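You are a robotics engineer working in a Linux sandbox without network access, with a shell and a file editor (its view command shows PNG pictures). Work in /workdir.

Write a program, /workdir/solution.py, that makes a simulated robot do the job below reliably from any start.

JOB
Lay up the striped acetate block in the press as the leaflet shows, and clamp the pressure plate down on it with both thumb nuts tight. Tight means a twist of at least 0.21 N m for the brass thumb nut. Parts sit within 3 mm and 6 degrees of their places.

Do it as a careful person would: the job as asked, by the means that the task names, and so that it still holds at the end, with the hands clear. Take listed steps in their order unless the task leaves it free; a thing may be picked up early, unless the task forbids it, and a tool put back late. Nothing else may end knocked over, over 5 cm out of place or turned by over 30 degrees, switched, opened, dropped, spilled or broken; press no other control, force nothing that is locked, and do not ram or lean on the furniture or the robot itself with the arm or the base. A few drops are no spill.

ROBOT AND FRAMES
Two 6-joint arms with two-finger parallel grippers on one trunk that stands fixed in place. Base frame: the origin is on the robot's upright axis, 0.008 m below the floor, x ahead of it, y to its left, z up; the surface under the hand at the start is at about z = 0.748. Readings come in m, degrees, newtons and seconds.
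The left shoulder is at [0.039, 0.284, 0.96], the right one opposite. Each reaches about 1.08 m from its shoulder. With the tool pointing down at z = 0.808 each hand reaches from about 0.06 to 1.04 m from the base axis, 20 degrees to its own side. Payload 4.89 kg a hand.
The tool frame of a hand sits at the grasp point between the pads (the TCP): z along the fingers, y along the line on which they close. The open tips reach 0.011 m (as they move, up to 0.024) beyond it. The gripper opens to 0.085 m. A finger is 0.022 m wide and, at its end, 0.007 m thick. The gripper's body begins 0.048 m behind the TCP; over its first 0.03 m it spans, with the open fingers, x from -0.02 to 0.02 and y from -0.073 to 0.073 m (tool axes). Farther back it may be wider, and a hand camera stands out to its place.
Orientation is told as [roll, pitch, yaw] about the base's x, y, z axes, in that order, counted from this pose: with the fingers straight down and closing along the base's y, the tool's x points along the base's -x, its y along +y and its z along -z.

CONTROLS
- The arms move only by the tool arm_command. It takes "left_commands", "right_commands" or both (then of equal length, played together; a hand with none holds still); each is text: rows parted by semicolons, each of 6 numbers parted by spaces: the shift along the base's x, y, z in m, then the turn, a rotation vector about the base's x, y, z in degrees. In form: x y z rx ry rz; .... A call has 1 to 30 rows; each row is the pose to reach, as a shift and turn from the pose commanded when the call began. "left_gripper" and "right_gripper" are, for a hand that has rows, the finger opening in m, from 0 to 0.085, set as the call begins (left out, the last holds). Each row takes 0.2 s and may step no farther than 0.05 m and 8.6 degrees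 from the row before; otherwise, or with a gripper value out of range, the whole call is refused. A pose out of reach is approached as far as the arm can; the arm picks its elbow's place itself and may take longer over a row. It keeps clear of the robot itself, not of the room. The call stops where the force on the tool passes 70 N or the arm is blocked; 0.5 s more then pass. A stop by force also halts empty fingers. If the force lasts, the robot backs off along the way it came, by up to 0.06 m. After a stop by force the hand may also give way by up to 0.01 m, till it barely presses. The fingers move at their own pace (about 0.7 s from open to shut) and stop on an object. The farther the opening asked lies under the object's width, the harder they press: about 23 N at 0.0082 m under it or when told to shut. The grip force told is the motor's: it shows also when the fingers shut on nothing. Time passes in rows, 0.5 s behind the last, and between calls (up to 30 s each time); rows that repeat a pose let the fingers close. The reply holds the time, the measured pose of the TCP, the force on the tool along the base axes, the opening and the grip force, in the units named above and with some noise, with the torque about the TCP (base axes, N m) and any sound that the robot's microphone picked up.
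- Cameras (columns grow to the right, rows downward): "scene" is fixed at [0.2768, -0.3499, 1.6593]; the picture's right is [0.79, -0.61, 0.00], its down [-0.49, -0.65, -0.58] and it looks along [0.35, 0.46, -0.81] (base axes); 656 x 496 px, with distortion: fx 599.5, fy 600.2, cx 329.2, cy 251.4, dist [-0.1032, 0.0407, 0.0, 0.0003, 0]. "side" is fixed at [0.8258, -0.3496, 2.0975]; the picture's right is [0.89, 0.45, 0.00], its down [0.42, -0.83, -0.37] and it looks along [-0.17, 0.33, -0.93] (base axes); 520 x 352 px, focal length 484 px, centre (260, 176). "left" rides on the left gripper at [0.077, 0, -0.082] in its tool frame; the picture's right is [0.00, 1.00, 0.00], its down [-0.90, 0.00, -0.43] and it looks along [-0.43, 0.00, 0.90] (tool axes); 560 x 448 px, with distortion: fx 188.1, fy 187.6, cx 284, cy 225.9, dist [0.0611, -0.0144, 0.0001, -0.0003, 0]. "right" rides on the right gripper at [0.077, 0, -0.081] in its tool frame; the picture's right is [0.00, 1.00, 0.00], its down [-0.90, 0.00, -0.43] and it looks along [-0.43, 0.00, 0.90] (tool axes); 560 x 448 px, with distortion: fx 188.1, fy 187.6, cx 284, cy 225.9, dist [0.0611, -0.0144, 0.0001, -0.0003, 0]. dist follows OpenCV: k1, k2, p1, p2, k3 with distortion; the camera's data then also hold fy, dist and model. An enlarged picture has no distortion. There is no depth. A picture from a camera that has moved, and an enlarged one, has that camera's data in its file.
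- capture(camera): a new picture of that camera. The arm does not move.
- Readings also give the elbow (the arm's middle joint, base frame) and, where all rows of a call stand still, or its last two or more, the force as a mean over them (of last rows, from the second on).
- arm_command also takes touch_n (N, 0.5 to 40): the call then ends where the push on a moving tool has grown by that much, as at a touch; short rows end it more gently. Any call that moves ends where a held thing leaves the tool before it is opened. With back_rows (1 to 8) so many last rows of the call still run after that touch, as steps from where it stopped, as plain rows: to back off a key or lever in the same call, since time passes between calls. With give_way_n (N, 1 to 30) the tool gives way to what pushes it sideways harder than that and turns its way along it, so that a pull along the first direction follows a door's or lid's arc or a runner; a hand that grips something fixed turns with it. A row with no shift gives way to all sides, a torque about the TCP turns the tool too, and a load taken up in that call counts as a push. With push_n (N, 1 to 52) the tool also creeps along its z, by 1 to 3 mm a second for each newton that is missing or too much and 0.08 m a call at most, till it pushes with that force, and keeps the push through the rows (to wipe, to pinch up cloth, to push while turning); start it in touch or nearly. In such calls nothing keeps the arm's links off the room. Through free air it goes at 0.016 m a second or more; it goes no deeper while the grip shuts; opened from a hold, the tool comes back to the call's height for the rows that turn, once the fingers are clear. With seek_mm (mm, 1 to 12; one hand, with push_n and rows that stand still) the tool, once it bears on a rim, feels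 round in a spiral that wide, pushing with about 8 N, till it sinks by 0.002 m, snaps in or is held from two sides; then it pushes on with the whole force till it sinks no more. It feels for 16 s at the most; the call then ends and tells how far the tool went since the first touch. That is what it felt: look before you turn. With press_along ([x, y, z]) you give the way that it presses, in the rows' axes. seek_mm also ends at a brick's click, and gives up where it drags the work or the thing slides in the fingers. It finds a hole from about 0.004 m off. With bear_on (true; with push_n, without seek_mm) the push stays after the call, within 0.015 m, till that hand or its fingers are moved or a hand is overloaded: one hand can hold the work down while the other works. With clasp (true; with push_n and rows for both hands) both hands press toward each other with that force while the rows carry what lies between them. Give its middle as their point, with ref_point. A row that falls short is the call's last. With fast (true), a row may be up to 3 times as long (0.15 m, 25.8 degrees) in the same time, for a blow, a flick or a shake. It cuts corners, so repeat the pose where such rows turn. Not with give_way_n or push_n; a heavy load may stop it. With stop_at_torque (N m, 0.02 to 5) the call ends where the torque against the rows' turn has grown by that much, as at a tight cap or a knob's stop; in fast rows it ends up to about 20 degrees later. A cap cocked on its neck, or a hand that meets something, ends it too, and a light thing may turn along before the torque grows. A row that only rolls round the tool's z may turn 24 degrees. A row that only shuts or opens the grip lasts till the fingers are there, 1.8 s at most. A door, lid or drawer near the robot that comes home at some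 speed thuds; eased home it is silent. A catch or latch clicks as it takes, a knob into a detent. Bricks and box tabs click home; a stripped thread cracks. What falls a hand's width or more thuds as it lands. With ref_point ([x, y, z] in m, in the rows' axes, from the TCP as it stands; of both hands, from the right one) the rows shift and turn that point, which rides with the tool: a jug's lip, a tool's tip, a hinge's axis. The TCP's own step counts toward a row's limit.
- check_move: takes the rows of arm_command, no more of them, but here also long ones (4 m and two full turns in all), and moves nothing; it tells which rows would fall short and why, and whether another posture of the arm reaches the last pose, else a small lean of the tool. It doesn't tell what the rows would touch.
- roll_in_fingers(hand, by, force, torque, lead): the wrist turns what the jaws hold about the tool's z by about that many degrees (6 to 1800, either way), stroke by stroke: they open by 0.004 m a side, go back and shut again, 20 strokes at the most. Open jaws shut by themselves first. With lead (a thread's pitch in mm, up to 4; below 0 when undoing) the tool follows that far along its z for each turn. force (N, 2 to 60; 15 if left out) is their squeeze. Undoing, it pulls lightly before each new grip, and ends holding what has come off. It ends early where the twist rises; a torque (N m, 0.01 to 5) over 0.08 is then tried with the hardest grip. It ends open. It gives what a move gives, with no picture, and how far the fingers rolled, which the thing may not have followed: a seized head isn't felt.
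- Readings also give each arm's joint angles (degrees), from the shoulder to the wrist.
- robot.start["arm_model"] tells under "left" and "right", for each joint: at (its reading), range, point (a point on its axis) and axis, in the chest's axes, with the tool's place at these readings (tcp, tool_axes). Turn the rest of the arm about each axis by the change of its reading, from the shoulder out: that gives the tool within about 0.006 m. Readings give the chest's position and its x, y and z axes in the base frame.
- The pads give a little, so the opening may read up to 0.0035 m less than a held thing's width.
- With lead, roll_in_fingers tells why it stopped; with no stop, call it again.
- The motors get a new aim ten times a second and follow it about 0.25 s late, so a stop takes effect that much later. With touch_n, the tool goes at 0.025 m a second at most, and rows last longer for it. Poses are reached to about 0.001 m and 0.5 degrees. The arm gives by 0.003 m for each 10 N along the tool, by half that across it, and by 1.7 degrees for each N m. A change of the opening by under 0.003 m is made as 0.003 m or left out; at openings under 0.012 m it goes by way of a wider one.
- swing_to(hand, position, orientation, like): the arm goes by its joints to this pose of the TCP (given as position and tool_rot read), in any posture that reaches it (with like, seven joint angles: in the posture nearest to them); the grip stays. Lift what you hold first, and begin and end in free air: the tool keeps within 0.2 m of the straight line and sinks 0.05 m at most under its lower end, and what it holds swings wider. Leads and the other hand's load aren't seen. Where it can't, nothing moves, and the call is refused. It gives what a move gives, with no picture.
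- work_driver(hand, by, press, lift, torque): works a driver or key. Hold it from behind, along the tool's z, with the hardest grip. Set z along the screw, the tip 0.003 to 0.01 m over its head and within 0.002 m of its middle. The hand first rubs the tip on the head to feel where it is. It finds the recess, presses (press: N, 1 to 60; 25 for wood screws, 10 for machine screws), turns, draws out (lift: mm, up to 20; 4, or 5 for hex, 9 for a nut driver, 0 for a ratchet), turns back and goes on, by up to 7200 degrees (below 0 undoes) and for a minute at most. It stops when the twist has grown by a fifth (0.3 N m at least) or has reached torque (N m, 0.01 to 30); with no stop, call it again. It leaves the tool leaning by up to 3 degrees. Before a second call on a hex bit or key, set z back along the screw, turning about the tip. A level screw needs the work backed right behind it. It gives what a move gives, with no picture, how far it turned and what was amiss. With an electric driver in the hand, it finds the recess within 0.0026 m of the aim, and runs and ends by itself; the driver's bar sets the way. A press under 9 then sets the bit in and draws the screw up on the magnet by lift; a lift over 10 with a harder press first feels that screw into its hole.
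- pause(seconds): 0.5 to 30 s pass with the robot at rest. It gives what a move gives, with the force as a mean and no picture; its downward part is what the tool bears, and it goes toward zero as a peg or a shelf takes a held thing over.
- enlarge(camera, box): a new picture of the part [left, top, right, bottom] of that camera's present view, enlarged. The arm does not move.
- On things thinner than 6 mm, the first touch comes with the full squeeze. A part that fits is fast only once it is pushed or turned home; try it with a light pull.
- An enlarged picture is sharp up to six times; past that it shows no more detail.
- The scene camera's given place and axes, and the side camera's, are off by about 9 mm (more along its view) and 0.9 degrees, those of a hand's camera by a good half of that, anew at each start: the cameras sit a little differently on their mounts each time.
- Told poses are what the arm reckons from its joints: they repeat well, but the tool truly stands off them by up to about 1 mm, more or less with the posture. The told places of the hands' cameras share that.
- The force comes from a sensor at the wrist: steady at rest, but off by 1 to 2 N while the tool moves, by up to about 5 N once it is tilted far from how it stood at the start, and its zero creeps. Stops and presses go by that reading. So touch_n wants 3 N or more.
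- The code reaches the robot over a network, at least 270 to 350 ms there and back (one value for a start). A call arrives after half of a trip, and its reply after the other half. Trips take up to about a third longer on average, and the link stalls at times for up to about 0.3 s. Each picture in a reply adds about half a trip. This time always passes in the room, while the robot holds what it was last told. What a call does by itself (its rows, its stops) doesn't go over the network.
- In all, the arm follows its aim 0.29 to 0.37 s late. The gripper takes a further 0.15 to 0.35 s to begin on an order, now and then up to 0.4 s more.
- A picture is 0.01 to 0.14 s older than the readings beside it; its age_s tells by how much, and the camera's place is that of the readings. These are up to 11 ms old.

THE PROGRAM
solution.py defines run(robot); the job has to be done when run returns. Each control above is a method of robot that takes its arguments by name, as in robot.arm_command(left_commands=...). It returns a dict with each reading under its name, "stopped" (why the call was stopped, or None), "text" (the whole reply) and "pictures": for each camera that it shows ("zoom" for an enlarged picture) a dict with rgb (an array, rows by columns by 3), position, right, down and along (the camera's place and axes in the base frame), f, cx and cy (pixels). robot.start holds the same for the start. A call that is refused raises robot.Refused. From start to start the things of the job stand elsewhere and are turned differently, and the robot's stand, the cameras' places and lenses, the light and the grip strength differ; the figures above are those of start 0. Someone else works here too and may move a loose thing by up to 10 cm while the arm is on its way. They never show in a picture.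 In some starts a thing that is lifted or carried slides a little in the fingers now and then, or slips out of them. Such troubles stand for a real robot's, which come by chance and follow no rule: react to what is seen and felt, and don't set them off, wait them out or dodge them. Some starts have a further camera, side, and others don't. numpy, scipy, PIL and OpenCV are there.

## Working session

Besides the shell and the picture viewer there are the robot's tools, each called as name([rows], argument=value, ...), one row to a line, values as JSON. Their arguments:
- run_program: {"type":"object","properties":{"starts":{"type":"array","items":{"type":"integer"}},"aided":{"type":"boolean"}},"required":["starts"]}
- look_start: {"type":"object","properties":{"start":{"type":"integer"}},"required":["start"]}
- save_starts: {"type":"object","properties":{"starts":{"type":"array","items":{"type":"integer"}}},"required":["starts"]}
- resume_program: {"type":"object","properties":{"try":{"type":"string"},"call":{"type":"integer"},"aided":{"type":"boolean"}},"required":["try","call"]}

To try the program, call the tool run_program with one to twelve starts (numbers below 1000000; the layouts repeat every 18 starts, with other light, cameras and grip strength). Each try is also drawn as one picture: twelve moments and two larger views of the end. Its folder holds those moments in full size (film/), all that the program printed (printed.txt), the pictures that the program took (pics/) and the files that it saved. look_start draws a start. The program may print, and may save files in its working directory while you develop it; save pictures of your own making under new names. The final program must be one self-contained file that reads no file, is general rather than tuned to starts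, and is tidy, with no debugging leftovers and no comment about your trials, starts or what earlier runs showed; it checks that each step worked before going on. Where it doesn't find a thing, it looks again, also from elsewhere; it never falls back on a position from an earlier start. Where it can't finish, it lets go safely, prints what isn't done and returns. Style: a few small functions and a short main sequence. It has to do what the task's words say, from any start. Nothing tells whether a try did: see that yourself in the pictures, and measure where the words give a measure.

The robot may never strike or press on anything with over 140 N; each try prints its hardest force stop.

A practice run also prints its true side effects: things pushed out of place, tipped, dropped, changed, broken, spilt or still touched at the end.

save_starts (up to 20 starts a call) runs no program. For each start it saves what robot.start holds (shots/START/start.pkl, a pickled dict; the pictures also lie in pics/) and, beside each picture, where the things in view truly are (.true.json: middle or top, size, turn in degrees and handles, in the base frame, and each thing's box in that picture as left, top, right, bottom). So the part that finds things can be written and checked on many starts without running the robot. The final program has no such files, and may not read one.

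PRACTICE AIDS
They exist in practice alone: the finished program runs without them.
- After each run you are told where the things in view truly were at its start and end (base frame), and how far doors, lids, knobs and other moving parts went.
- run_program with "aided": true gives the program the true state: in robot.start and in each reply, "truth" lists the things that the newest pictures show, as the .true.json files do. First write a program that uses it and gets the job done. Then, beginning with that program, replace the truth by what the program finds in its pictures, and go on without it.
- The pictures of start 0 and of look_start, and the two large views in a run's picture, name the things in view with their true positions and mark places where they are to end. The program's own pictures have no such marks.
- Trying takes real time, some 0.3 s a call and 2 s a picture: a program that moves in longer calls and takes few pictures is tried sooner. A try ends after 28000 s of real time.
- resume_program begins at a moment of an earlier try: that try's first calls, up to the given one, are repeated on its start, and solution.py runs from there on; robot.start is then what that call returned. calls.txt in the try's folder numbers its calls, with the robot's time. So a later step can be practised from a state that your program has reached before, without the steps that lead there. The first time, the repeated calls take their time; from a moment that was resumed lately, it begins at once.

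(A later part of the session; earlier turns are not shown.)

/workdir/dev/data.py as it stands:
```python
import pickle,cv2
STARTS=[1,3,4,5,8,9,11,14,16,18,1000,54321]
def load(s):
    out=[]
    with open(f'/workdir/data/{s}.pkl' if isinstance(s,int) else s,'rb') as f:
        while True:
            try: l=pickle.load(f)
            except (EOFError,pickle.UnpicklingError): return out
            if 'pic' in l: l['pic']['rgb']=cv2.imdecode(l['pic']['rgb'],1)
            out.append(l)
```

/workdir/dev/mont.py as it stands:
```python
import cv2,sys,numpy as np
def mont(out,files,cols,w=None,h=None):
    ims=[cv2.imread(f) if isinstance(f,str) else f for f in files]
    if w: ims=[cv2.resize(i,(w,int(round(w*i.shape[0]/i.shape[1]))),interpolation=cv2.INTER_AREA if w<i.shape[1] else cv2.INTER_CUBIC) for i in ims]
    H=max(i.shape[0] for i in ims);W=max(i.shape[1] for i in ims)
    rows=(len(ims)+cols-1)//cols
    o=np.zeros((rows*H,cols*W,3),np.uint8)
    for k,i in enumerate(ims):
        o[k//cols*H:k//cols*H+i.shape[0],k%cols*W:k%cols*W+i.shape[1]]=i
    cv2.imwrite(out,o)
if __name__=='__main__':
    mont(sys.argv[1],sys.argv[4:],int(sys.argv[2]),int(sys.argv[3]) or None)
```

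View /workdir/v/a.png

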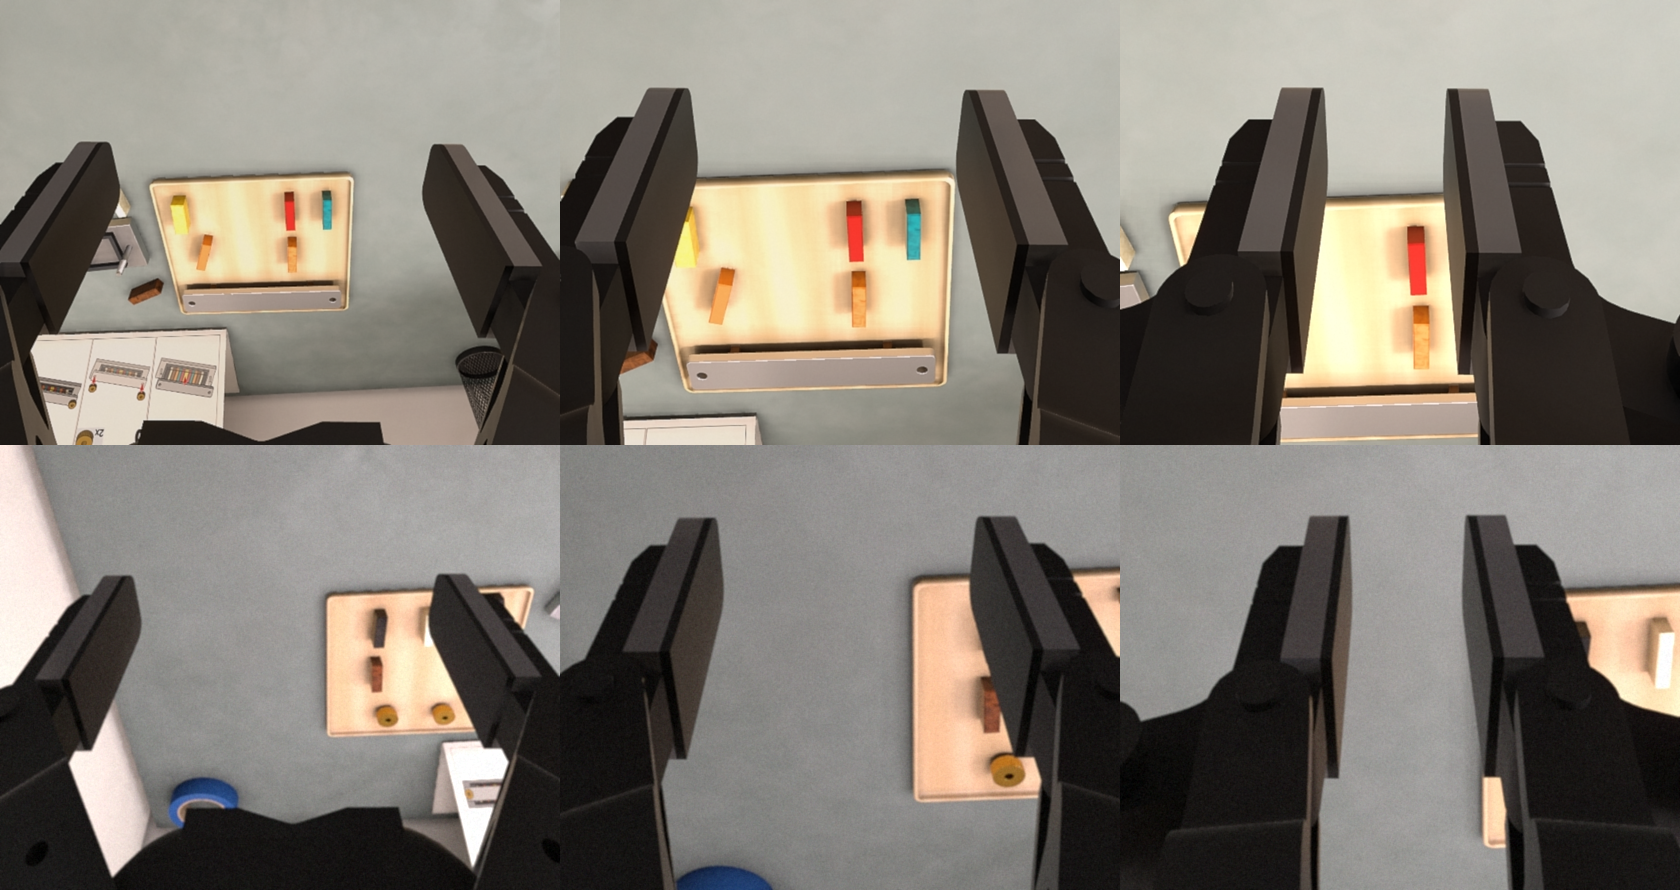

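```bash
cd /workdir; python3 - <<'E'
import sys; sys.path.insert(0,'dev')
from mont import mont
from data import *
ims=[]
for s,idx in ((16,(6,7,17,19)),(8,(7,13,17,29)),(1000,(12,18,29,30))):
    A=load(s);ims+=[A[i]['pic']['rgb'][...,::-1] for i in idx]
mont('v/a.png',ims,4,440)
E
```

```text
(no output)
```

View /workdir/v/a.png

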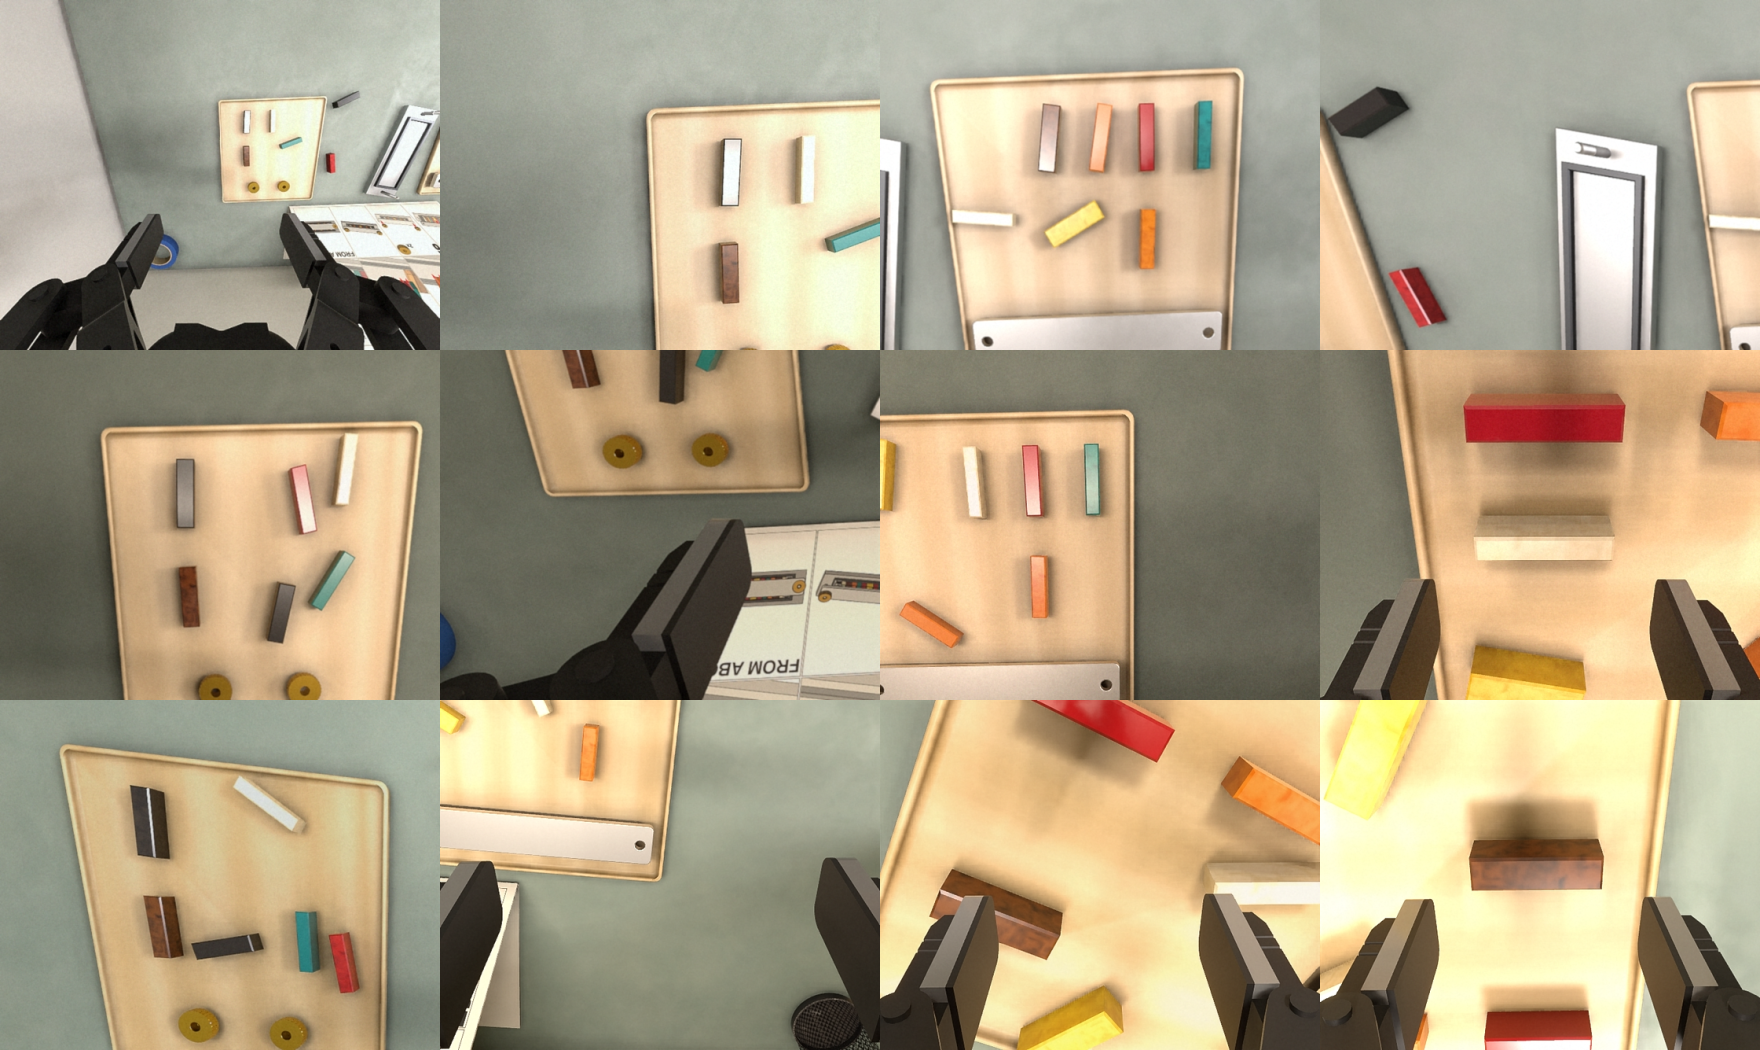

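```bash
cd /workdir && ls && cat dev/lib0.py && cat dev/data.py && cat dev/geo.py
```

```text
data
dev
pics
runs
shots
solution.py
start0
v
import cv2, numpy as np, pickle
from scipy.spatial.transform import Rotation as Rot
np.set_printoptions(precision=4,suppress=True,linewidth=200)
R0=np.diag([-1.,1,-1])
def rot(p): return Rot.from_euler('xyz',p[3:],degrees=True)
LOG=[]
class Arm:
    def __init__(s,robot,name):
        s.r,s.n=robot,name; s.take(robot.start)
    def take(s,rep):
        s.rep=rep; s.pose=np.r_[rep[s.n+'_position'],rep[s.n+'_tool_rot']]; s.gap=rep[s.n+'_finger_gap']; s.force=np.array(rep[s.n+'_wrist_force']); return rep
    def go(s,*ways,grip=None,step=.045,say=None,**kw):
        path=[];a=s.pose
        for b in ways:
            b=np.array(b,float)
            n=int(np.ceil(max(np.linalg.norm(b[:3]-a[:3])/step,np.linalg.norm(b[3:]-a[3:])/7.5,1e-9)))
            path+=list(np.linspace(a,b,n+1)[1:]);a=b
        while path:
            part,path=path[:22],path[22:]
            rows=';'.join(' '.join('%.5f'%v for v in np.r_[p[:3]-s.pose[:3],(rot(p)*rot(s.pose).inv()).as_rotvec(degrees=True)]) for p in part)
            args={s.n+'_commands':rows,**kw}
            if grip is not None: args[s.n+'_gripper']=grip
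            rep=s.take(s.r.arm_command(**args))
            if rep['stopped']: break
        if say or rep['stopped']: print(say,'t',rep['t'],'pose',s.pose,'err',np.round((s.pose-a)*[1e3,1e3,1e3,1,1,1],1),'F',s.force,'gap',s.gap,rep[s.n+'_gripper_force'],rep['stopped'],extra(rep))
        return rep
    def grip(s,g,say=None): return s.go(s.pose,grip=g,say=say)
    def shot(s,tag,box=None):
        r=s.r.capture(camera=s.n) if box is None else s.r.enlarge(camera=s.n,box=[int(v) for v in box])
        p=list(r['pictures'].values())[0]
        LOG.append(dict(tag=tag,hand=s.n,pose=s.pose.copy(),gap=s.gap,pic={**p,'rgb':cv2.imencode('.png',p['rgb'])[1]},truth=r.get('truth'),box=box))
        with open('log.pkl','ab') as f: pickle.dump(LOG[-1],f)
        return p
    def zoom(s,tag,pt,z=3):
        R=rot(s.pose).as_matrix()@R0
        q=R.T@(np.array(pt)-s.pose[:3])-[.077,0,-.082]
        q=np.array([[0,1,0],[-.903,0,-.43],[-.43,0,.903]])@q
        x=q[:2]/q[2];r2=x@x;x=x*(1+.0611*r2-.0144*r2*r2)*188+[284,226]
        w=np.array([280,224])/z
        x=np.clip(x,w,[560,448]-w)
        return s.shot(tag,np.r_[x-w,x+w])
def extra(rep):
    return [l for l in rep['text'].split('\n') if not l.startswith(('left_','right_','chest','t:','left joints','right joints'))]
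def find(rep,name): return [t for t in rep['truth'] if name in t['name']]
def wrap(a,p=180): return (a+p/2)%p-p/2
def ax(y): return np.array([np.cos(np.radians(y)),np.sin(np.radians(y)),0])
import pickle,cv2
STARTS=[1,3,4,5,8,9,11,14,16,18,1000,54321]
def load(s):
    out=[]
    with open(f'/workdir/data/{s}.pkl' if isinstance(s,int) else s,'rb') as f:
        while True:
            try: l=pickle.load(f)
            except (EOFError,pickle.UnpicklingError): return out
            if 'pic' in l: l['pic']['rgb']=cv2.imdecode(l['pic']['rgb'],1)
            out.append(l)
import pickle,numpy as np,cv2,sys
from scipy.spatial.transform import Rotation as Rot
from scipy.optimize import least_squares
from scipy.ndimage import map_coordinates,gaussian_filter1d
np.set_printoptions(precision=3,suppress=True,linewidth=200)
L=pickle.load(open('runs/004_start0/log.pkl','rb'))
def cam(p,m):
    R=np.array([p['right'],p['down'],p['along']]).T
    return p['position']+R@m[:3]*1e-3,R@Rot.from_rotvec(m[3:],degrees=True).as_matrix()
def proj(p,m,P):
    o,R=cam(p,m);q=(P-o)@R;x=q[...,:2]/q[...,2:]
    if 'dist' in p:
        k1,k2,p1,p2,_=p['dist'];r2=(x*x).sum(-1,keepdims=True);X,Y=x[...,:1],x[...,1:]
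        x=x*(1+k1*r2+k2*r2*r2)+np.concatenate([2*p1*X*Y+p2*(r2+2*X*X),p1*(r2+2*Y*Y)+2*p2*X*Y],-1)
    return x*[p['f'],p.get('fy',p['f'])]+[p['cx'],p['cy']]
names=dict(x=618,y=160,z=748,yaw=-12,BL=113,BW=40,BH=12,FL=88,FW=31,FH=17,PL=82.5,PW=26,CH=1,S=100,SR=4,SH=54,TR=2.8,m0=0,m1=0,m2=0,m3=0,m4=0,m5=0,du=0,dv=0)
def W(g,P): return (P@Rot.from_euler('z',g['yaw'],degrees=True).as_matrix().T+[g['x'],g['y'],g['z']])*1e-3
def M(g): return np.array([g['m%d'%i] for i in range(6)])
def pr(p,g,P): return proj(p,M(g),W(g,P))+[g['du'],g['dv']]
def solve(g,keys,f):
    r=least_squares(lambda v:f({**g,**dict(zip(keys,v))}),[g[k] for k in keys],loss='cauchy',f_scale=.5)
    g.update(zip(keys,r.x));return r
g=dict(names)
pts=[(2,'F',-1,-1,(114,232)),(2,'F',-1,1,(473,234)),(2,'B',-1,-1,(64,70)),(2,'B',-1,1,(526,73)),(2,'S',-1,0,(298,117)),
(3,'F',1,-1,(161,205)),(3,'F',1,1,(405,205)),(3,'B',1,-1,(139,257)),(3,'B',1,1,(425,257)),(3,'S',1,0,(284,345)),
(22,'F',-1,-1,(335,111)),(22,'B',-1,-1,(462,56)),(22,'S',-1,0,(400,344)),(26,'F',-1,-1,(282,68)),(26,'F',-1,1,(277,381)),(26,'S',-1,0,(454,231)),(26,'B',-1,-1,(383,35))]
def f(g):
    o=[]
    for i,k,a,b,uv in pts:
        P={'F':[a*g['FL'],b*g['FW'],g['FH']],'B':[a*g['BL'],b*g['BW'],g['BH']],'S':[a*g['S'],0,g['SH']]}[k]
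        o.append(pr(L[i]['pic'],g,np.array(P))-uv)
    return np.ravel(o)
keys=['x','y','yaw','BH','FL','FW','FH','S']+['m%d'%i for i in range(6)]
r=least_squares(lambda v:f({**g,**dict(zip(keys,v))}),[g[k] for k in keys]);g.update(zip(keys,r.x));print(r.fun,{k:round(float(v),2) for k,v in g.items()})
def edges(g,c):
    E=[];t=np.linspace(-.9,.9,25)
    for axn in (0,1):
        for s in (-1,1):
            def ln(d,h,z):
                P=np.zeros((25,3));P[:,axn]=s*d;P[:,1-axn]=t*h;P[:,2]=z;N=np.zeros((25,3));N[:,axn]=s;T=np.zeros((25,3));T[:,1-axn]=1;return P,N,T
            F=(g['FL'],g['FW']);Pk=(g['PL'],g['PW']);B=(g['BL'],g['BW'])
            E.append((*ln(F[axn],F[1-axn],g['BH'] if s*c[axn]>(88,31)[axn] else g['FH']),1))
            if s*c[axn]<(82,26)[axn]: E.append((*ln(Pk[axn],Pk[1-axn],g['BH']),-1))
            elif s*c[axn]-(82,26)[axn]<.4*c[2]: E.append((*ln(Pk[axn],Pk[1-axn],g['FH']-g['CH']),-1))
            if s*c[axn]<(113,40)[axn]: E.append((*ln(B[axn],B[1-axn],g['BH']),-1))
    a=np.linspace(0,2*np.pi,16,endpoint=False);N=np.c_[np.cos(a),np.sin(a),0*a]
    for s in (-1,1): E.append((N*g['TR']+[s*g['S'],0,g['SH']],N,np.cross(N,[0,0,1]),-1))
    return [np.concatenate([e[k] for e in E]) for k in range(3)]+[np.concatenate([np.full(len(e[0]),e[3]) for e in E])]
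for rng in (6,3,2):
    obs=[]
    for l in L[:28]:
        p=l['pic']
        if 'dist' in p: continue
        c=Rot.from_euler('z',-g['yaw'],degrees=True).apply(cam(p,M(g))[0]*1e3-[g['x'],g['y'],g['z']])
        P,N,T,S=edges(g,c);u=pr(p,g,P);t=pr(p,g,P+T*.1)-u;n=np.c_[-t[:,1],t[:,0]];n/=np.linalg.norm(n,axis=1)[:,None];n*=np.sign(((pr(p,g,P+N*.1)-u)*n).sum(1))[:,None]
        d=np.arange(-rng-3,rng+3.01,.25);q=u[:,None]+d[None,:,None]*n[:,None]
        I=map_coordinates(p['rgb'].mean(2),[q[...,1],q[...,0]],order=1);G=gaussian_filter1d(I,3,axis=1,order=1)*S[:,None]*4;G[:,:12]=0;G[:,-12:]=0
        k=G.argmax(1);ok=(G.max(1)>8)&(u>10).all(1)&(u<[550,435]).all(1)&(k>12)&(k<len(d)-13)
        obs.append((p,c,ok,(u+d[k][:,None]*n)[ok],n[ok]))
    r=solve(g,[k for k in g if k not in('z',)],lambda g:np.concatenate([((pr(p,g,edges(g,c)[0][ok])-u)*n).sum(1) for p,c,ok,u,n in obs]))
    print(len(r.fun),np.median(abs(r.fun)),{k:round(float(v),2) for k,v in g.items()})
print([round(float(np.median(abs(((pr(p,g,edges(g,c)[0][ok])-u)*n).sum(1)))),2) for p,c,ok,u,n in obs])
pickle.dump(g,open('dev/g.pkl','wb'))
print([(l['box'],l['pic']['f'],l['pic']['cx'],l['pic']['cy'],l['pic']['rgb'].shape) for l in L[1:4]])
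```

```bash
cd /workdir && cat dev/e2.py dev/e4.py dev/e5.py dev/e6.py dev/mont.py dev/t2.py
```

```text
import sys
WID=dict(black=.014,cream=.01,brown=.014,orange=.012,teal=.011,red=.012,yellow=.016)
ORDER='black cream brown orange teal red yellow red teal orange brown cream black'.split()
def P(xy,z,yaw): return np.r_[xy[0],xy[1],z,0,0,yaw]
def run(robot):
    sys.stdout=open('out.txt','w',buffering=1)
    L,R=Arm(robot,'left'),Arm(robot,'right')
    S=robot.start
    R.go([.45,-.55,1.0,0,0,0])
    c=np.array([.6176,.1596,.748]);y=-12.2;z0=.748;u=ax(y);H=z0+.11
    bars=find(S,'bar');edge=.082
    for i,col in enumerate(ORDER):
        w=WID[col];b=[t for t in bars if col in t['name']][0];bars.remove(b)
        yb=wrap(b['yaw']+20)-20;off=.0125-w/2
        p=np.array(b['centre'])-off*ax(yb);zt=b['foot_top_z'][1]
        L.go(P(L.pose,H,L.pose[5]),P(p,H,yb),P(p,zt+.035,yb),grip=.058,say='hover')
        L.zoom('pre',b['centre'],3)
        L.go(P(p,zt+.0213-.010,yb),step=.01,touch_n=6,say='down')
        L.grip(.04,'grip')
        slot=edge-w/2;edge-=w;back=.001 if i==12 else .002
        q=c+u*(slot-off-back)
        L.go(P(L.pose,H,yb),P(q,H,y),P(q,z0+.032+.0113+.022,y),say='over')
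        L.zoom('held',L.pose[:3]+off*u-[0,0,.02],3)
        L.go(P(q,z0+.032+.0113+.019,y),say='trim')
        L.go(P(q,z0+.032+.0113-.002,y),step=.004,touch_n=5,say='insert')
        L.go(np.r_[L.pose[:3]+u*(back+.0003)+[0,0,.0003],0,0,y],say='pack',step=.001,touch_n=4)
        L.grip(.056,'open')
        L.go(P(L.pose,H,y))
        L.zoom('placed',c+u*slot+[0,0,.03],3)
        print(col,find(LOG[-1],'acetate press')[0]['centre'],np.round([((np.array(t['centre'])-c)@u,t['centre'][2]-z0,t['tilt']) for t in find(LOG[-1],col)],4).tolist(),slot)
    pl=find(S,'plate')[0];p=np.array(pl['centre']);yb=wrap(pl['yaw']);zt=pl['foot_top_z'][1]
    L.go(P(p,H,yb),P(p,zt+.04,yb),grip=.052,say='hover');L.shot('plate')
    L.go(P(p,zt+.0228-.013,yb),step=.01,touch_n=6,say='down')
    L.grip(.03,'grip')
    L.go(P(p,H,yb),P(c,H,y),P(c,z0+.054+.005+.008+.0098,y),say='over');L.shot('heldplate')
    for s in (-1,1): L.zoom('heldplate',c+s*.1*u+[0,0,.06],4)
    L.go(P(c,z0+.054+.002+.008+.0098,y),say='trim')
    L.go(P(c,z0+.032-.002+.008+.0098,y),step=.004,touch_n=6,say='insert')
    L.grip(.05,'open');L.go(P(L.pose,H,y));L.shot('plateon')

import sys,time
def P(xy,z,yaw): return np.r_[xy[0],xy[1],z,0,0,yaw]
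def tr(rep): return [(t['name'][:5],t['centre'],t['yaw'],t['tilt']) for t in rep['truth'] if 'bar' not in t['name']]
def spin(L,by,dz,rate=23,**kw):
    n=int(np.ceil(abs(by)/rate))
    rows=';'.join('0 0 %f 0 0 %f'%(dz*k/n,by*k/n) for k in range(1,n+1))
    return L.take(L.r.arm_command(left_commands=rows,**kw))
def run(robot):
    sys.stdout=open('out.txt','w',buffering=1)
    L,R=Arm(robot,'left'),Arm(robot,'right')
    R.go([.6,-.3,1.0,0,0,0],[.36,-.29,1.1,0,0,0])
    c=np.array([.6176,.1596,.748]);y=-12.2;z0=.748;u=ax(y);H=z0+.11;zz=z0+.054+.015+.0139
    for p,s in zip(([.779,-.046],[0.785191,-0.125779]),(1,-1)):
        zt=.768
        L.go(P(L.pose,H,L.pose[5]),P(p,H,0),P(p,zt+.04,0),grip=.045)
        L.go(P(p,zt+.0239-.010,0),step=.01,touch_n=6);L.grip(.02)
        q=c+s*.1*u
        L.go(P(p,H,0),P(q,H,130),P(q,zz+.012,130))
        L.go(P(q,zz+.003,130))
        L.go(P(q,zz-.01,130),step=.002,touch_n=5);print('sunk',zz-L.pose[2]);L.zoom('seat',q+[0,0,.062],4);zs=L.pose[2]
        for k in range(6):
            t0=time.time()
            r=spin(L,-280,-.00125*280/360,stop_at_torque=.1,**(dict(fast=True,rate=25) if s<0 else {}))
            print('turn',r['t'],L.pose,L.force,L.gap,r['left_ft_torque'],r['stopped'],tr(r)[1:],round(time.time()-t0,1))
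            L.grip(.04)
            if k==5: break
            r=spin(L,130-L.pose[5],0)
            L.go(P(q,zs-.00125*280/360*(k+1),130));L.grip(0)
            print(round(time.time()-t0,1))
    for k in range(2):
        r=spin(L,130-L.pose[5],0);L.go(P(q,L.pose[2],130));L.grip(0)
        for j in range(14):
            r=spin(L,-20,-.00125*20/360,rate=10)
            print('fine',r['t'],L.pose[[2,5]],L.force,L.gap,r['left_gripper_force'],r['left_ft_torque'][2],r['stopped'],[(t[1][2],t[2],t[3]) for t in tr(r)],extra(r)[1:])
            if abs(r['left_ft_torque'][2])>.4: break
        L.grip(.04)

import sys,time
def P(xy,z,yaw): return np.r_[xy[0],xy[1],z,0,0,yaw]
def tr(rep): return [(t['name'][:5],t['centre'],t['yaw'],t['tilt']) for t in rep['truth'] if 'bar' not in t['name']]
def spin(L,by,dz,rate=23,**kw):
    n=int(np.ceil(abs(by)/rate))
    rows=';'.join('0 0 %f 0 0 %f'%(dz*k/n,by*k/n) for k in range(1,n+1))
    return L.take(L.r.arm_command(left_commands=rows,**kw))

def run(robot):
    sys.stdout=open('out.txt','w',buffering=1)
    L,R=Arm(robot,'left'),Arm(robot,'right')
    c=np.array([.6176,.1594,.748]);y=-12.2;z0=.748;u=ax(y);H=z0+.11
    def show(r,a=''): print(a,L.pose[[2,5]],L.force,L.gap,r['left_gripper_force'],'T',r['left_ft_torque'][2],(r['stopped'] or '')[:45],[(t[2],t[3]) for t in tr(r)],extra(r)[1:3] if not r['stopped'] else '')
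    def regrip(q):
        L.grip(.04);spin(L,120-L.pose[5]+1e-3,0);L.go(P(q,L.pose[2],120));L.grip(0)
    q=c-.1*u
    L.grip(0);show(spin(L,150,.0005),'undo');L.grip(.04)
    q=c+.1*u
    L.go(P(L.pose,H,L.pose[5]));spin(L,120-L.pose[5],0);L.go(P(q,H,120),P(q,.8184,120));L.grip(0)
    show(spin(L,-260,-.0009,stop_at_torque=.1));regrip(q)
    show(spin(L,-260,-.0009,rate=15,stop_at_torque=.15));L.grip(.04)
    spin(L,120-L.pose[5],0);L.go(P(q,.8135,120));L.grip(0)
    for T in (.2,.25,.3,.35):
        show(spin(L,-24,0,rate=2,stop_at_torque=T),('deep',T));robot.pause(seconds=1)
    L.go(np.r_[L.pose[:3]+.003*ax(L.pose[5]+90),L.pose[3:]],say='side')
    for T in (.25,.3,.35):
        show(spin(L,-24,0,rate=2,stop_at_torque=T,ref_point=[q[0]-L.pose[0],q[1]-L.pose[1],0]),('side',T));robot.pause(seconds=1)
    L.grip(.04);L.go(P(q,.835,L.pose[5]));spin(L,120-L.pose[5],0);L.go(P(q,.831,120),grip=.016);L.grip(.016)
    L.go(P(q,.822,120),step=.002,touch_n=5,say='top')
    for F,T in ((20,.15),(30,.2),(40,.25),(40,.3),(50,.35),(50,.4),(50,.5)):
        rows=';'.join(['0 0 0 0 0 0']*6+['0 0 0 0 0 %f'%(-2*k) for k in range(1,16)])
        show(L.take(robot.arm_command(left_commands=rows,push_n=F,stop_at_torque=T)),('top',F,T));show(L.take(robot.pause(seconds=1)))
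import sys
WID=dict(black=.014,cream=.01,brown=.014,orange=.012,teal=.011,red=.012,yellow=.016)
def P(xy,z,yaw): return np.r_[xy[0],xy[1],z,0,0,yaw]
def run(robot):
    sys.stdout=open('out.txt','w',buffering=1)
    L,R=Arm(robot,'left'),Arm(robot,'right')
    S=robot.start
    pickle.dump(S['truth'],open('truth0.pkl','wb'))
    for A,s in ((L,1),(R,-1)):
        A.go([.38,.29*s+(.16 if s>0 else 0),1.05,0,0,0])
        A.shot('fing',[150,200,420,416])
        A.grip(.05);A.shot('fing',[200,230,370,366])
        A.grip(.02);A.shot('fing',[210,230,360,350])
        r=A.grip(0);print('grip',r[A.n+'_gripper_force'],A.gap);A.grip(.085)
    for A,st in ((R,[(.70,-.25),(.70,0)]),(L,[(.70,.42),(.70,.15)])):
        for x,y in st:
            A.go([x,y,1.06,0,8,0])
            A.shot('over',[0,0,560,448])
            for yy in ((-.25,0) if A is R else (.42,.15)):
                for xx in (.62,.85): A.zoom('tile',[xx,yy,.75],3)
        if A is R: A.go([.36,-.29,1.1,0,0,0])
    pr=find(S,'acetate press')[0];c=np.array(pr['centre']);z0=pr['foot_top_z'][0];y=wrap(pr['yaw']);c[2]=z0;u=ax(y);H=z0+.11
    for yy,pitch,h in ((0,0,.13),(90,20,.11),(-90,-15,.11)):
        L.go(np.r_[c+[-.02,0.01,h]+ax(yy)*pitch*.002,0,pitch,yy])
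        L.zoom('press',c+[0,0,.012],2)
    ok=lambda t:np.hypot(t['centre'][0]-.06,t['centre'][1]-.42)<.9 and t['centre'][1]>-.15
    def rel(rep,name):
        T=find(rep,name)
        if not T: return None
        t=min(T,key=lambda t:np.linalg.norm(t['centre']-L.pose[:3]))
        return np.round(rot(L.pose).inv().apply(t['centre']-L.pose[:3])*1e3).tolist(),round(wrap(t['yaw']-L.pose[5])),t['tilt'],L.gap
    todo=[]
    for col in WID: todo+=[t for t in find(S,col) if ok(t)][:1]
    edge=-.082+sum(t['size'][0] for t in todo)+.012
    for b in todo+[t for t in find(S,'plate')+find(S,'nut') if ok(t)]:
        name=b['name'];bar='bar' in name;w=b['size'][0];g=b['size'][1]
        yb=wrap(b['yaw']);off=.0125-w/2 if bar else 0
        p=np.array(b['centre'])-off*ax(yb);zt=b['foot_top_z'][1]
        L.go(P(L.pose,H,L.pose[5]),P(p,H,yb),P(p,zt+.06,yb),grip=g+.008)
        L.zoom('pre '+name,b['centre'],3 if 'plate' not in name else 1.5)
        T=find(LOG[-1],name)
        if not T or min(np.linalg.norm(np.subtract(t['centre'],b['centre'])) for t in T)>.002: print('MOVED',b,T);continue
        zg=zt+np.interp(g,[.03,.04,.05],[.0239,.0228,.0213])-(.008 if 'plate' in name else .01)
        L.go(P(p,zt+.025,yb));L.go(P(p,zg,yb),step=.01,touch_n=6)
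        r=L.grip(g-.012);print(name,r['left_gripper_force'],rel(r,name),end=' ')
        if bar: q=c+u*(edge-w/2-off);edge-=w+.001;zq=z0+.032+.0113+.022
        elif 'plate' in name: q=c;zq=z0+.054+.005+.008+.0148
        else: q=c-.1*u;zq=z0+.054+.015+.0139+.01
        via=[P(p-[.08,0,0],H,yb),P(c-[.08,0,0],H,y)] if 'plate' in name else []
        r=L.go(P(L.pose,H,yb),*via,P(q,H,y),P(q,zq,y));print(rel(r,name),extra(r),end=' ')
        if 'plate' in name: L.shot('held '+name,[60,0,508,358])
        else: L.zoom('held '+name,L.pose[:3]+off*u-[0,0,.025],3.5)
        if abs(L.gap-g)>.004: print('LOST');L.go(P(L.pose,H+.05,L.pose[5]),grip=.085);L.shot('lost',[0,0,560,448]);print(find(LOG[-1],name));continue
        if bar: r=L.go(P(q,zq-.024,y),step=.005,touch_n=5)
        else: L.go(P(q,H,y),*via[::-1],P(p,H,yb),P(p,zg+.01,yb));r=L.go(P(p,zg,yb),step=.005,touch_n=5)
        print(rel(r,name));L.grip(g+.008)
    L.go(P(L.pose,H,L.pose[5]))
import cv2,sys,numpy as np
def mont(out,files,cols,w=None,h=None):
    ims=[cv2.imread(f) if isinstance(f,str) else f for f in files]
    if w: ims=[cv2.resize(i,(w,int(round(w*i.shape[0]/i.shape[1]))),interpolation=cv2.INTER_AREA if w<i.shape[1] else cv2.INTER_CUBIC) for i in ims]
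    H=max(i.shape[0] for i in ims);W=max(i.shape[1] for i in ims)
    rows=(len(ims)+cols-1)//cols
    o=np.zeros((rows*H,cols*W,3),np.uint8)
    for k,i in enumerate(ims):
        o[k//cols*H:k//cols*H+i.shape[0],k%cols*W:k%cols*W+i.shape[1]]=i
    cv2.imwrite(out,o)
if __name__=='__main__':
    mont(sys.argv[1],sys.argv[4:],int(sys.argv[2]),int(sys.argv[3]) or None)
import json,glob,pickle,sys,numpy as np,cv2
def things(i):
    th={}
    for f in glob.glob(f'shots/{i}/pics/*.true.json'):
        for t in json.load(open(f))['things']:
            th[(t['name'],tuple(t['centre']))]=t
    return list(th.values())
def poly(c,sx,sy,yaw):
    a=np.radians(yaw);R=np.array([[np.cos(a),-np.sin(a)],[np.sin(a),np.cos(a)]])
    return np.array(c[:2])+np.array([[-1,-1],[1,-1],[1,1],[-1,1]])*[sx/2,sy/2]@R.T
def dist(p,q):
    def d(p,q):
        s=np.concatenate([np.linspace(p[i],p[(i+1)%4],30) for i in range(4)])
        return min(-cv2.pointPolygonTest((q*1000).astype(np.float32),tuple(map(float,x*1000)),True) for x in s)
    return min(d(p,q),d(q,p))
if __name__=='__main__':
  L=np.array([.06,.42]);R=np.array([.06,-.42])
  f=lambda p:'%.3f/%.3f'%(np.linalg.norm(p[:2]-L),np.linalg.norm(p[:2]-R))
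  for i in range(18):
    T=things(i)
    pr=[t for t in T if t['name']=='acetate press'][0]; a=np.radians(pr['yaw']);u=np.array([np.cos(a),np.sin(a)])
    c=np.array(pr['centre'][:2])
    pl=[t for t in T if 'plate' in t['name']][0]; nu=[t for t in T if 'nut' in t['name']][0]
    cl=[]
    for b in T:
        if 'bar' not in b['name']: continue
        a=np.radians(b['yaw']);ux=np.array([np.cos(a),np.sin(a)])
        best=[]
        for s in (-1,1):
            P=poly(np.array(b['centre'][:2])+s*ux*(0.0125-b['size'][0]/2),.022,.058+.016,b['yaw'])
            best.append(min(dist(P,poly(o['centre'],*o['size'][:2],o['yaw'])) for o in T if o is not b))
        cl.append((round(max(best)),round(min(best))))
    print(i,'studs',f(c+.1*u),f(c-.1*u),'plate',f(np.array(pl['centre'])),'nut',f(np.array(nu['centre'])),sorted(cl)[:3], sorted(set(round(t['foot_top_z'][0]-pr['foot_top_z'][0],3) for t in T)))
```

View /workdir/start0/pics/000_scene.png

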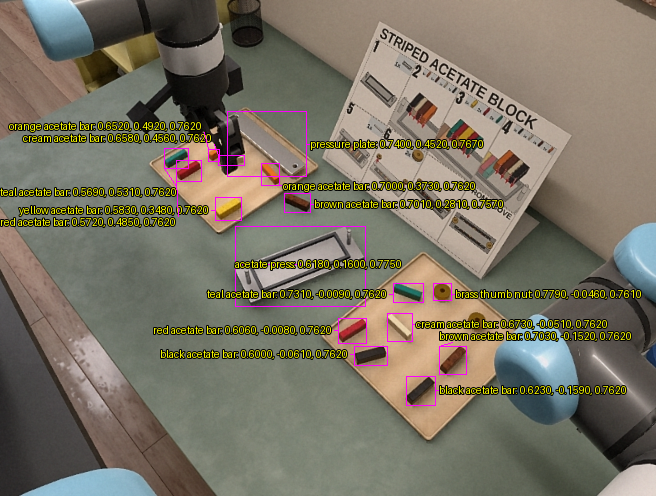

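```bash
cd /workdir && cat > /tmp/a.py <<'E'
import sys;sys.path.insert(0,'dev')
from data import *;from mont import mont
D=load(1)
for i,l in enumerate(D): print(i,l['tag'],l['hand'],l['pose'].round(3),l['box'] if l['box'] is None else [int(v) for v in l['box']],round(l['pic']['f']))
mont('v/a.png',[D[i]['pic']['rgb'][...,::-1] for i in (6,11,16,21)],2,None)
mont('v/b.png',[D[i]['pic']['rgb'][...,::-1] for i in (7,8,17,18,22,23)],3,None)
E
python /tmp/a.py
```

```text
0 fing left [ 0.38  0.45  1.05 -0.3  -0.2   0.  ] [150, 200, 420, 416] 401
1 fing left [0.38 0.45 1.05 0.   0.   0.  ] [200, 230, 370, 366] 627
2 fing left [0.38 0.45 1.05 0.   0.   0.  ] [210, 230, 360, 350] 709
3 fing right [ 0.38  -0.29   1.049  0.1   -0.2    0.   ] [150, 200, 420, 416] 401
4 fing right [ 0.38 -0.29  1.05  0.    0.    0.  ] [200, 230, 370, 366] 627
5 fing right [ 0.38 -0.29  1.05  0.    0.    0.  ] [210, 230, 360, 350] 709
6 over right [ 0.7   -0.249  1.06   0.1    8.1    0.   ] [0, 0, 560, 448] 194
7 tile right [ 0.7   -0.249  1.06   0.1    8.1    0.   ] [189, 83, 376, 233] 571
8 tile right [ 0.7   -0.249  1.06   0.1    8.1    0.   ] [190, 186, 376, 336] 565
9 tile right [ 0.7   -0.249  1.06   0.1    8.1    0.   ] [317, 82, 504, 231] 577
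10 tile right [ 0.7   -0.249  1.06   0.1    8.1    0.   ] [297, 187, 483, 336] 569
11 over right [ 0.699 -0.     1.06  -0.2    7.9    0.   ] [0, 0, 560, 448] 194
12 tile right [ 0.699 -0.     1.06  -0.2    7.9    0.   ] [63, 82, 250, 231] 578
13 tile right [ 0.699 -0.     1.06  -0.2    7.9    0.   ] [84, 187, 271, 336] 569
14 tile right [ 0.699 -0.     1.06  -0.2    7.9    0.   ] [191, 83, 377, 233] 572
15 tile right [ 0.699 -0.     1.06  -0.2    7.9    0.   ] [191, 186, 377, 336] 565
16 over left [ 0.7    0.42   1.061 -0.1    8.     0.   ] [0, 0, 560, 448] 194
17 tile left [ 0.7    0.42   1.061 -0.1    8.     0.   ] [190, 84, 377, 233] 571
18 tile left [ 0.7    0.42   1.061 -0.1    8.     0.   ] [190, 186, 377, 336] 565
19 tile left [ 0.7    0.42   1.061 -0.1    8.     0.   ] [53, 82, 239, 231] 578
20 tile left [ 0.7    0.42   1.061 -0.1    8.     0.   ] [75, 187, 262, 336] 569
21 over left [ 0.701  0.151  1.059 -0.1    8.     0.   ] [0, 0, 560, 448] 194
22 tile left [ 0.701  0.151  1.059 -0.1    8.     0.   ] [329, 81, 516, 230] 578
23 tile left [ 0.701  0.151  1.059 -0.1    8.     0.   ] [306, 187, 493, 336] 569
24 tile left [ 0.701  0.151  1.059 -0.1    8.     0.   ] [190, 83, 377, 232] 571
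25 tile left [ 0.701  0.151  1.059 -0.1    8.     0.   ] [190, 186, 377, 335] 569
26 press left [0.777 0.095 0.872 0.3   0.    0.   ] [135, 115, 415, 339] 380
27 press left [ 0.778  0.137  0.852 -0.1   20.2   90.   ] [125, 90, 405, 314] 381
28 press left [  0.778   0.126   0.852  -0.2   -14.8   -89.9  ] [162, 115, 442, 339] 380
29 pre cream acetate bar left [ 0.735  0.375  0.824  0.    -0.1    2.9  ] [190, 163, 377, 313] 563
30 held cream acetate bar left [ 0.791  0.082  0.808  0.1   -0.2   26.9  ] [203, 204, 363, 332] 662
31 lost left [ 0.791  0.083  0.901 -0.1   -0.1   26.9  ] [0, 0, 560, 448] 194
32 pre brown acetate bar left [ 0.715  0.321  0.825  0.     0.5   89.   ] [190, 162, 377, 311] 566
33 held brown acetate bar left [ 0.781  0.077  0.807  0.     0.1   27.1  ] [203, 202, 363, 330] 662
34 pre orange acetate bar left [ 0.796  0.409  0.825  0.1   -0.1   86.9  ] [191, 164, 377, 313] 566
35 held orange acetate bar left [ 0.768  0.07   0.807  0.2    0.2   26.9  ] [203, 203, 363, 331] 662
36 pre teal acetate bar left [ 0.716  0.457  0.826  0.4   -0.1   89.1  ] [190, 163, 377, 312] 566
37 held teal acetate bar left [ 0.757  0.066  0.806  0.    -0.4   26.8  ] [204, 204, 364, 332] 662
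38 pre red acetate bar left [ 0.721 -0.068  0.825  0.2   -0.2   46.2  ] [191, 162, 377, 311] 566
39 held red acetate bar left [ 0.746  0.059  0.807  0.3   -0.1   26.6  ] [203, 203, 363, 331] 662
40 pre yellow acetate bar left [ 0.714  0.276  0.826 -0.3    0.3   86.8  ] [191, 160, 377, 309] 566
41 held yellow acetate bar left [ 0.734  0.053  0.806 -0.1    0.    27.3  ] [204, 201, 364, 329] 662
42 pre pressure plate left [ 0.88   0.37   0.825 -0.2   -0.2   89.2  ] [97, 83, 470, 382] 288
43 held pressure plate left [ 0.798  0.087  0.824 -0.2   -0.1   27.2  ] [60, 0, 508, 358] 244
```

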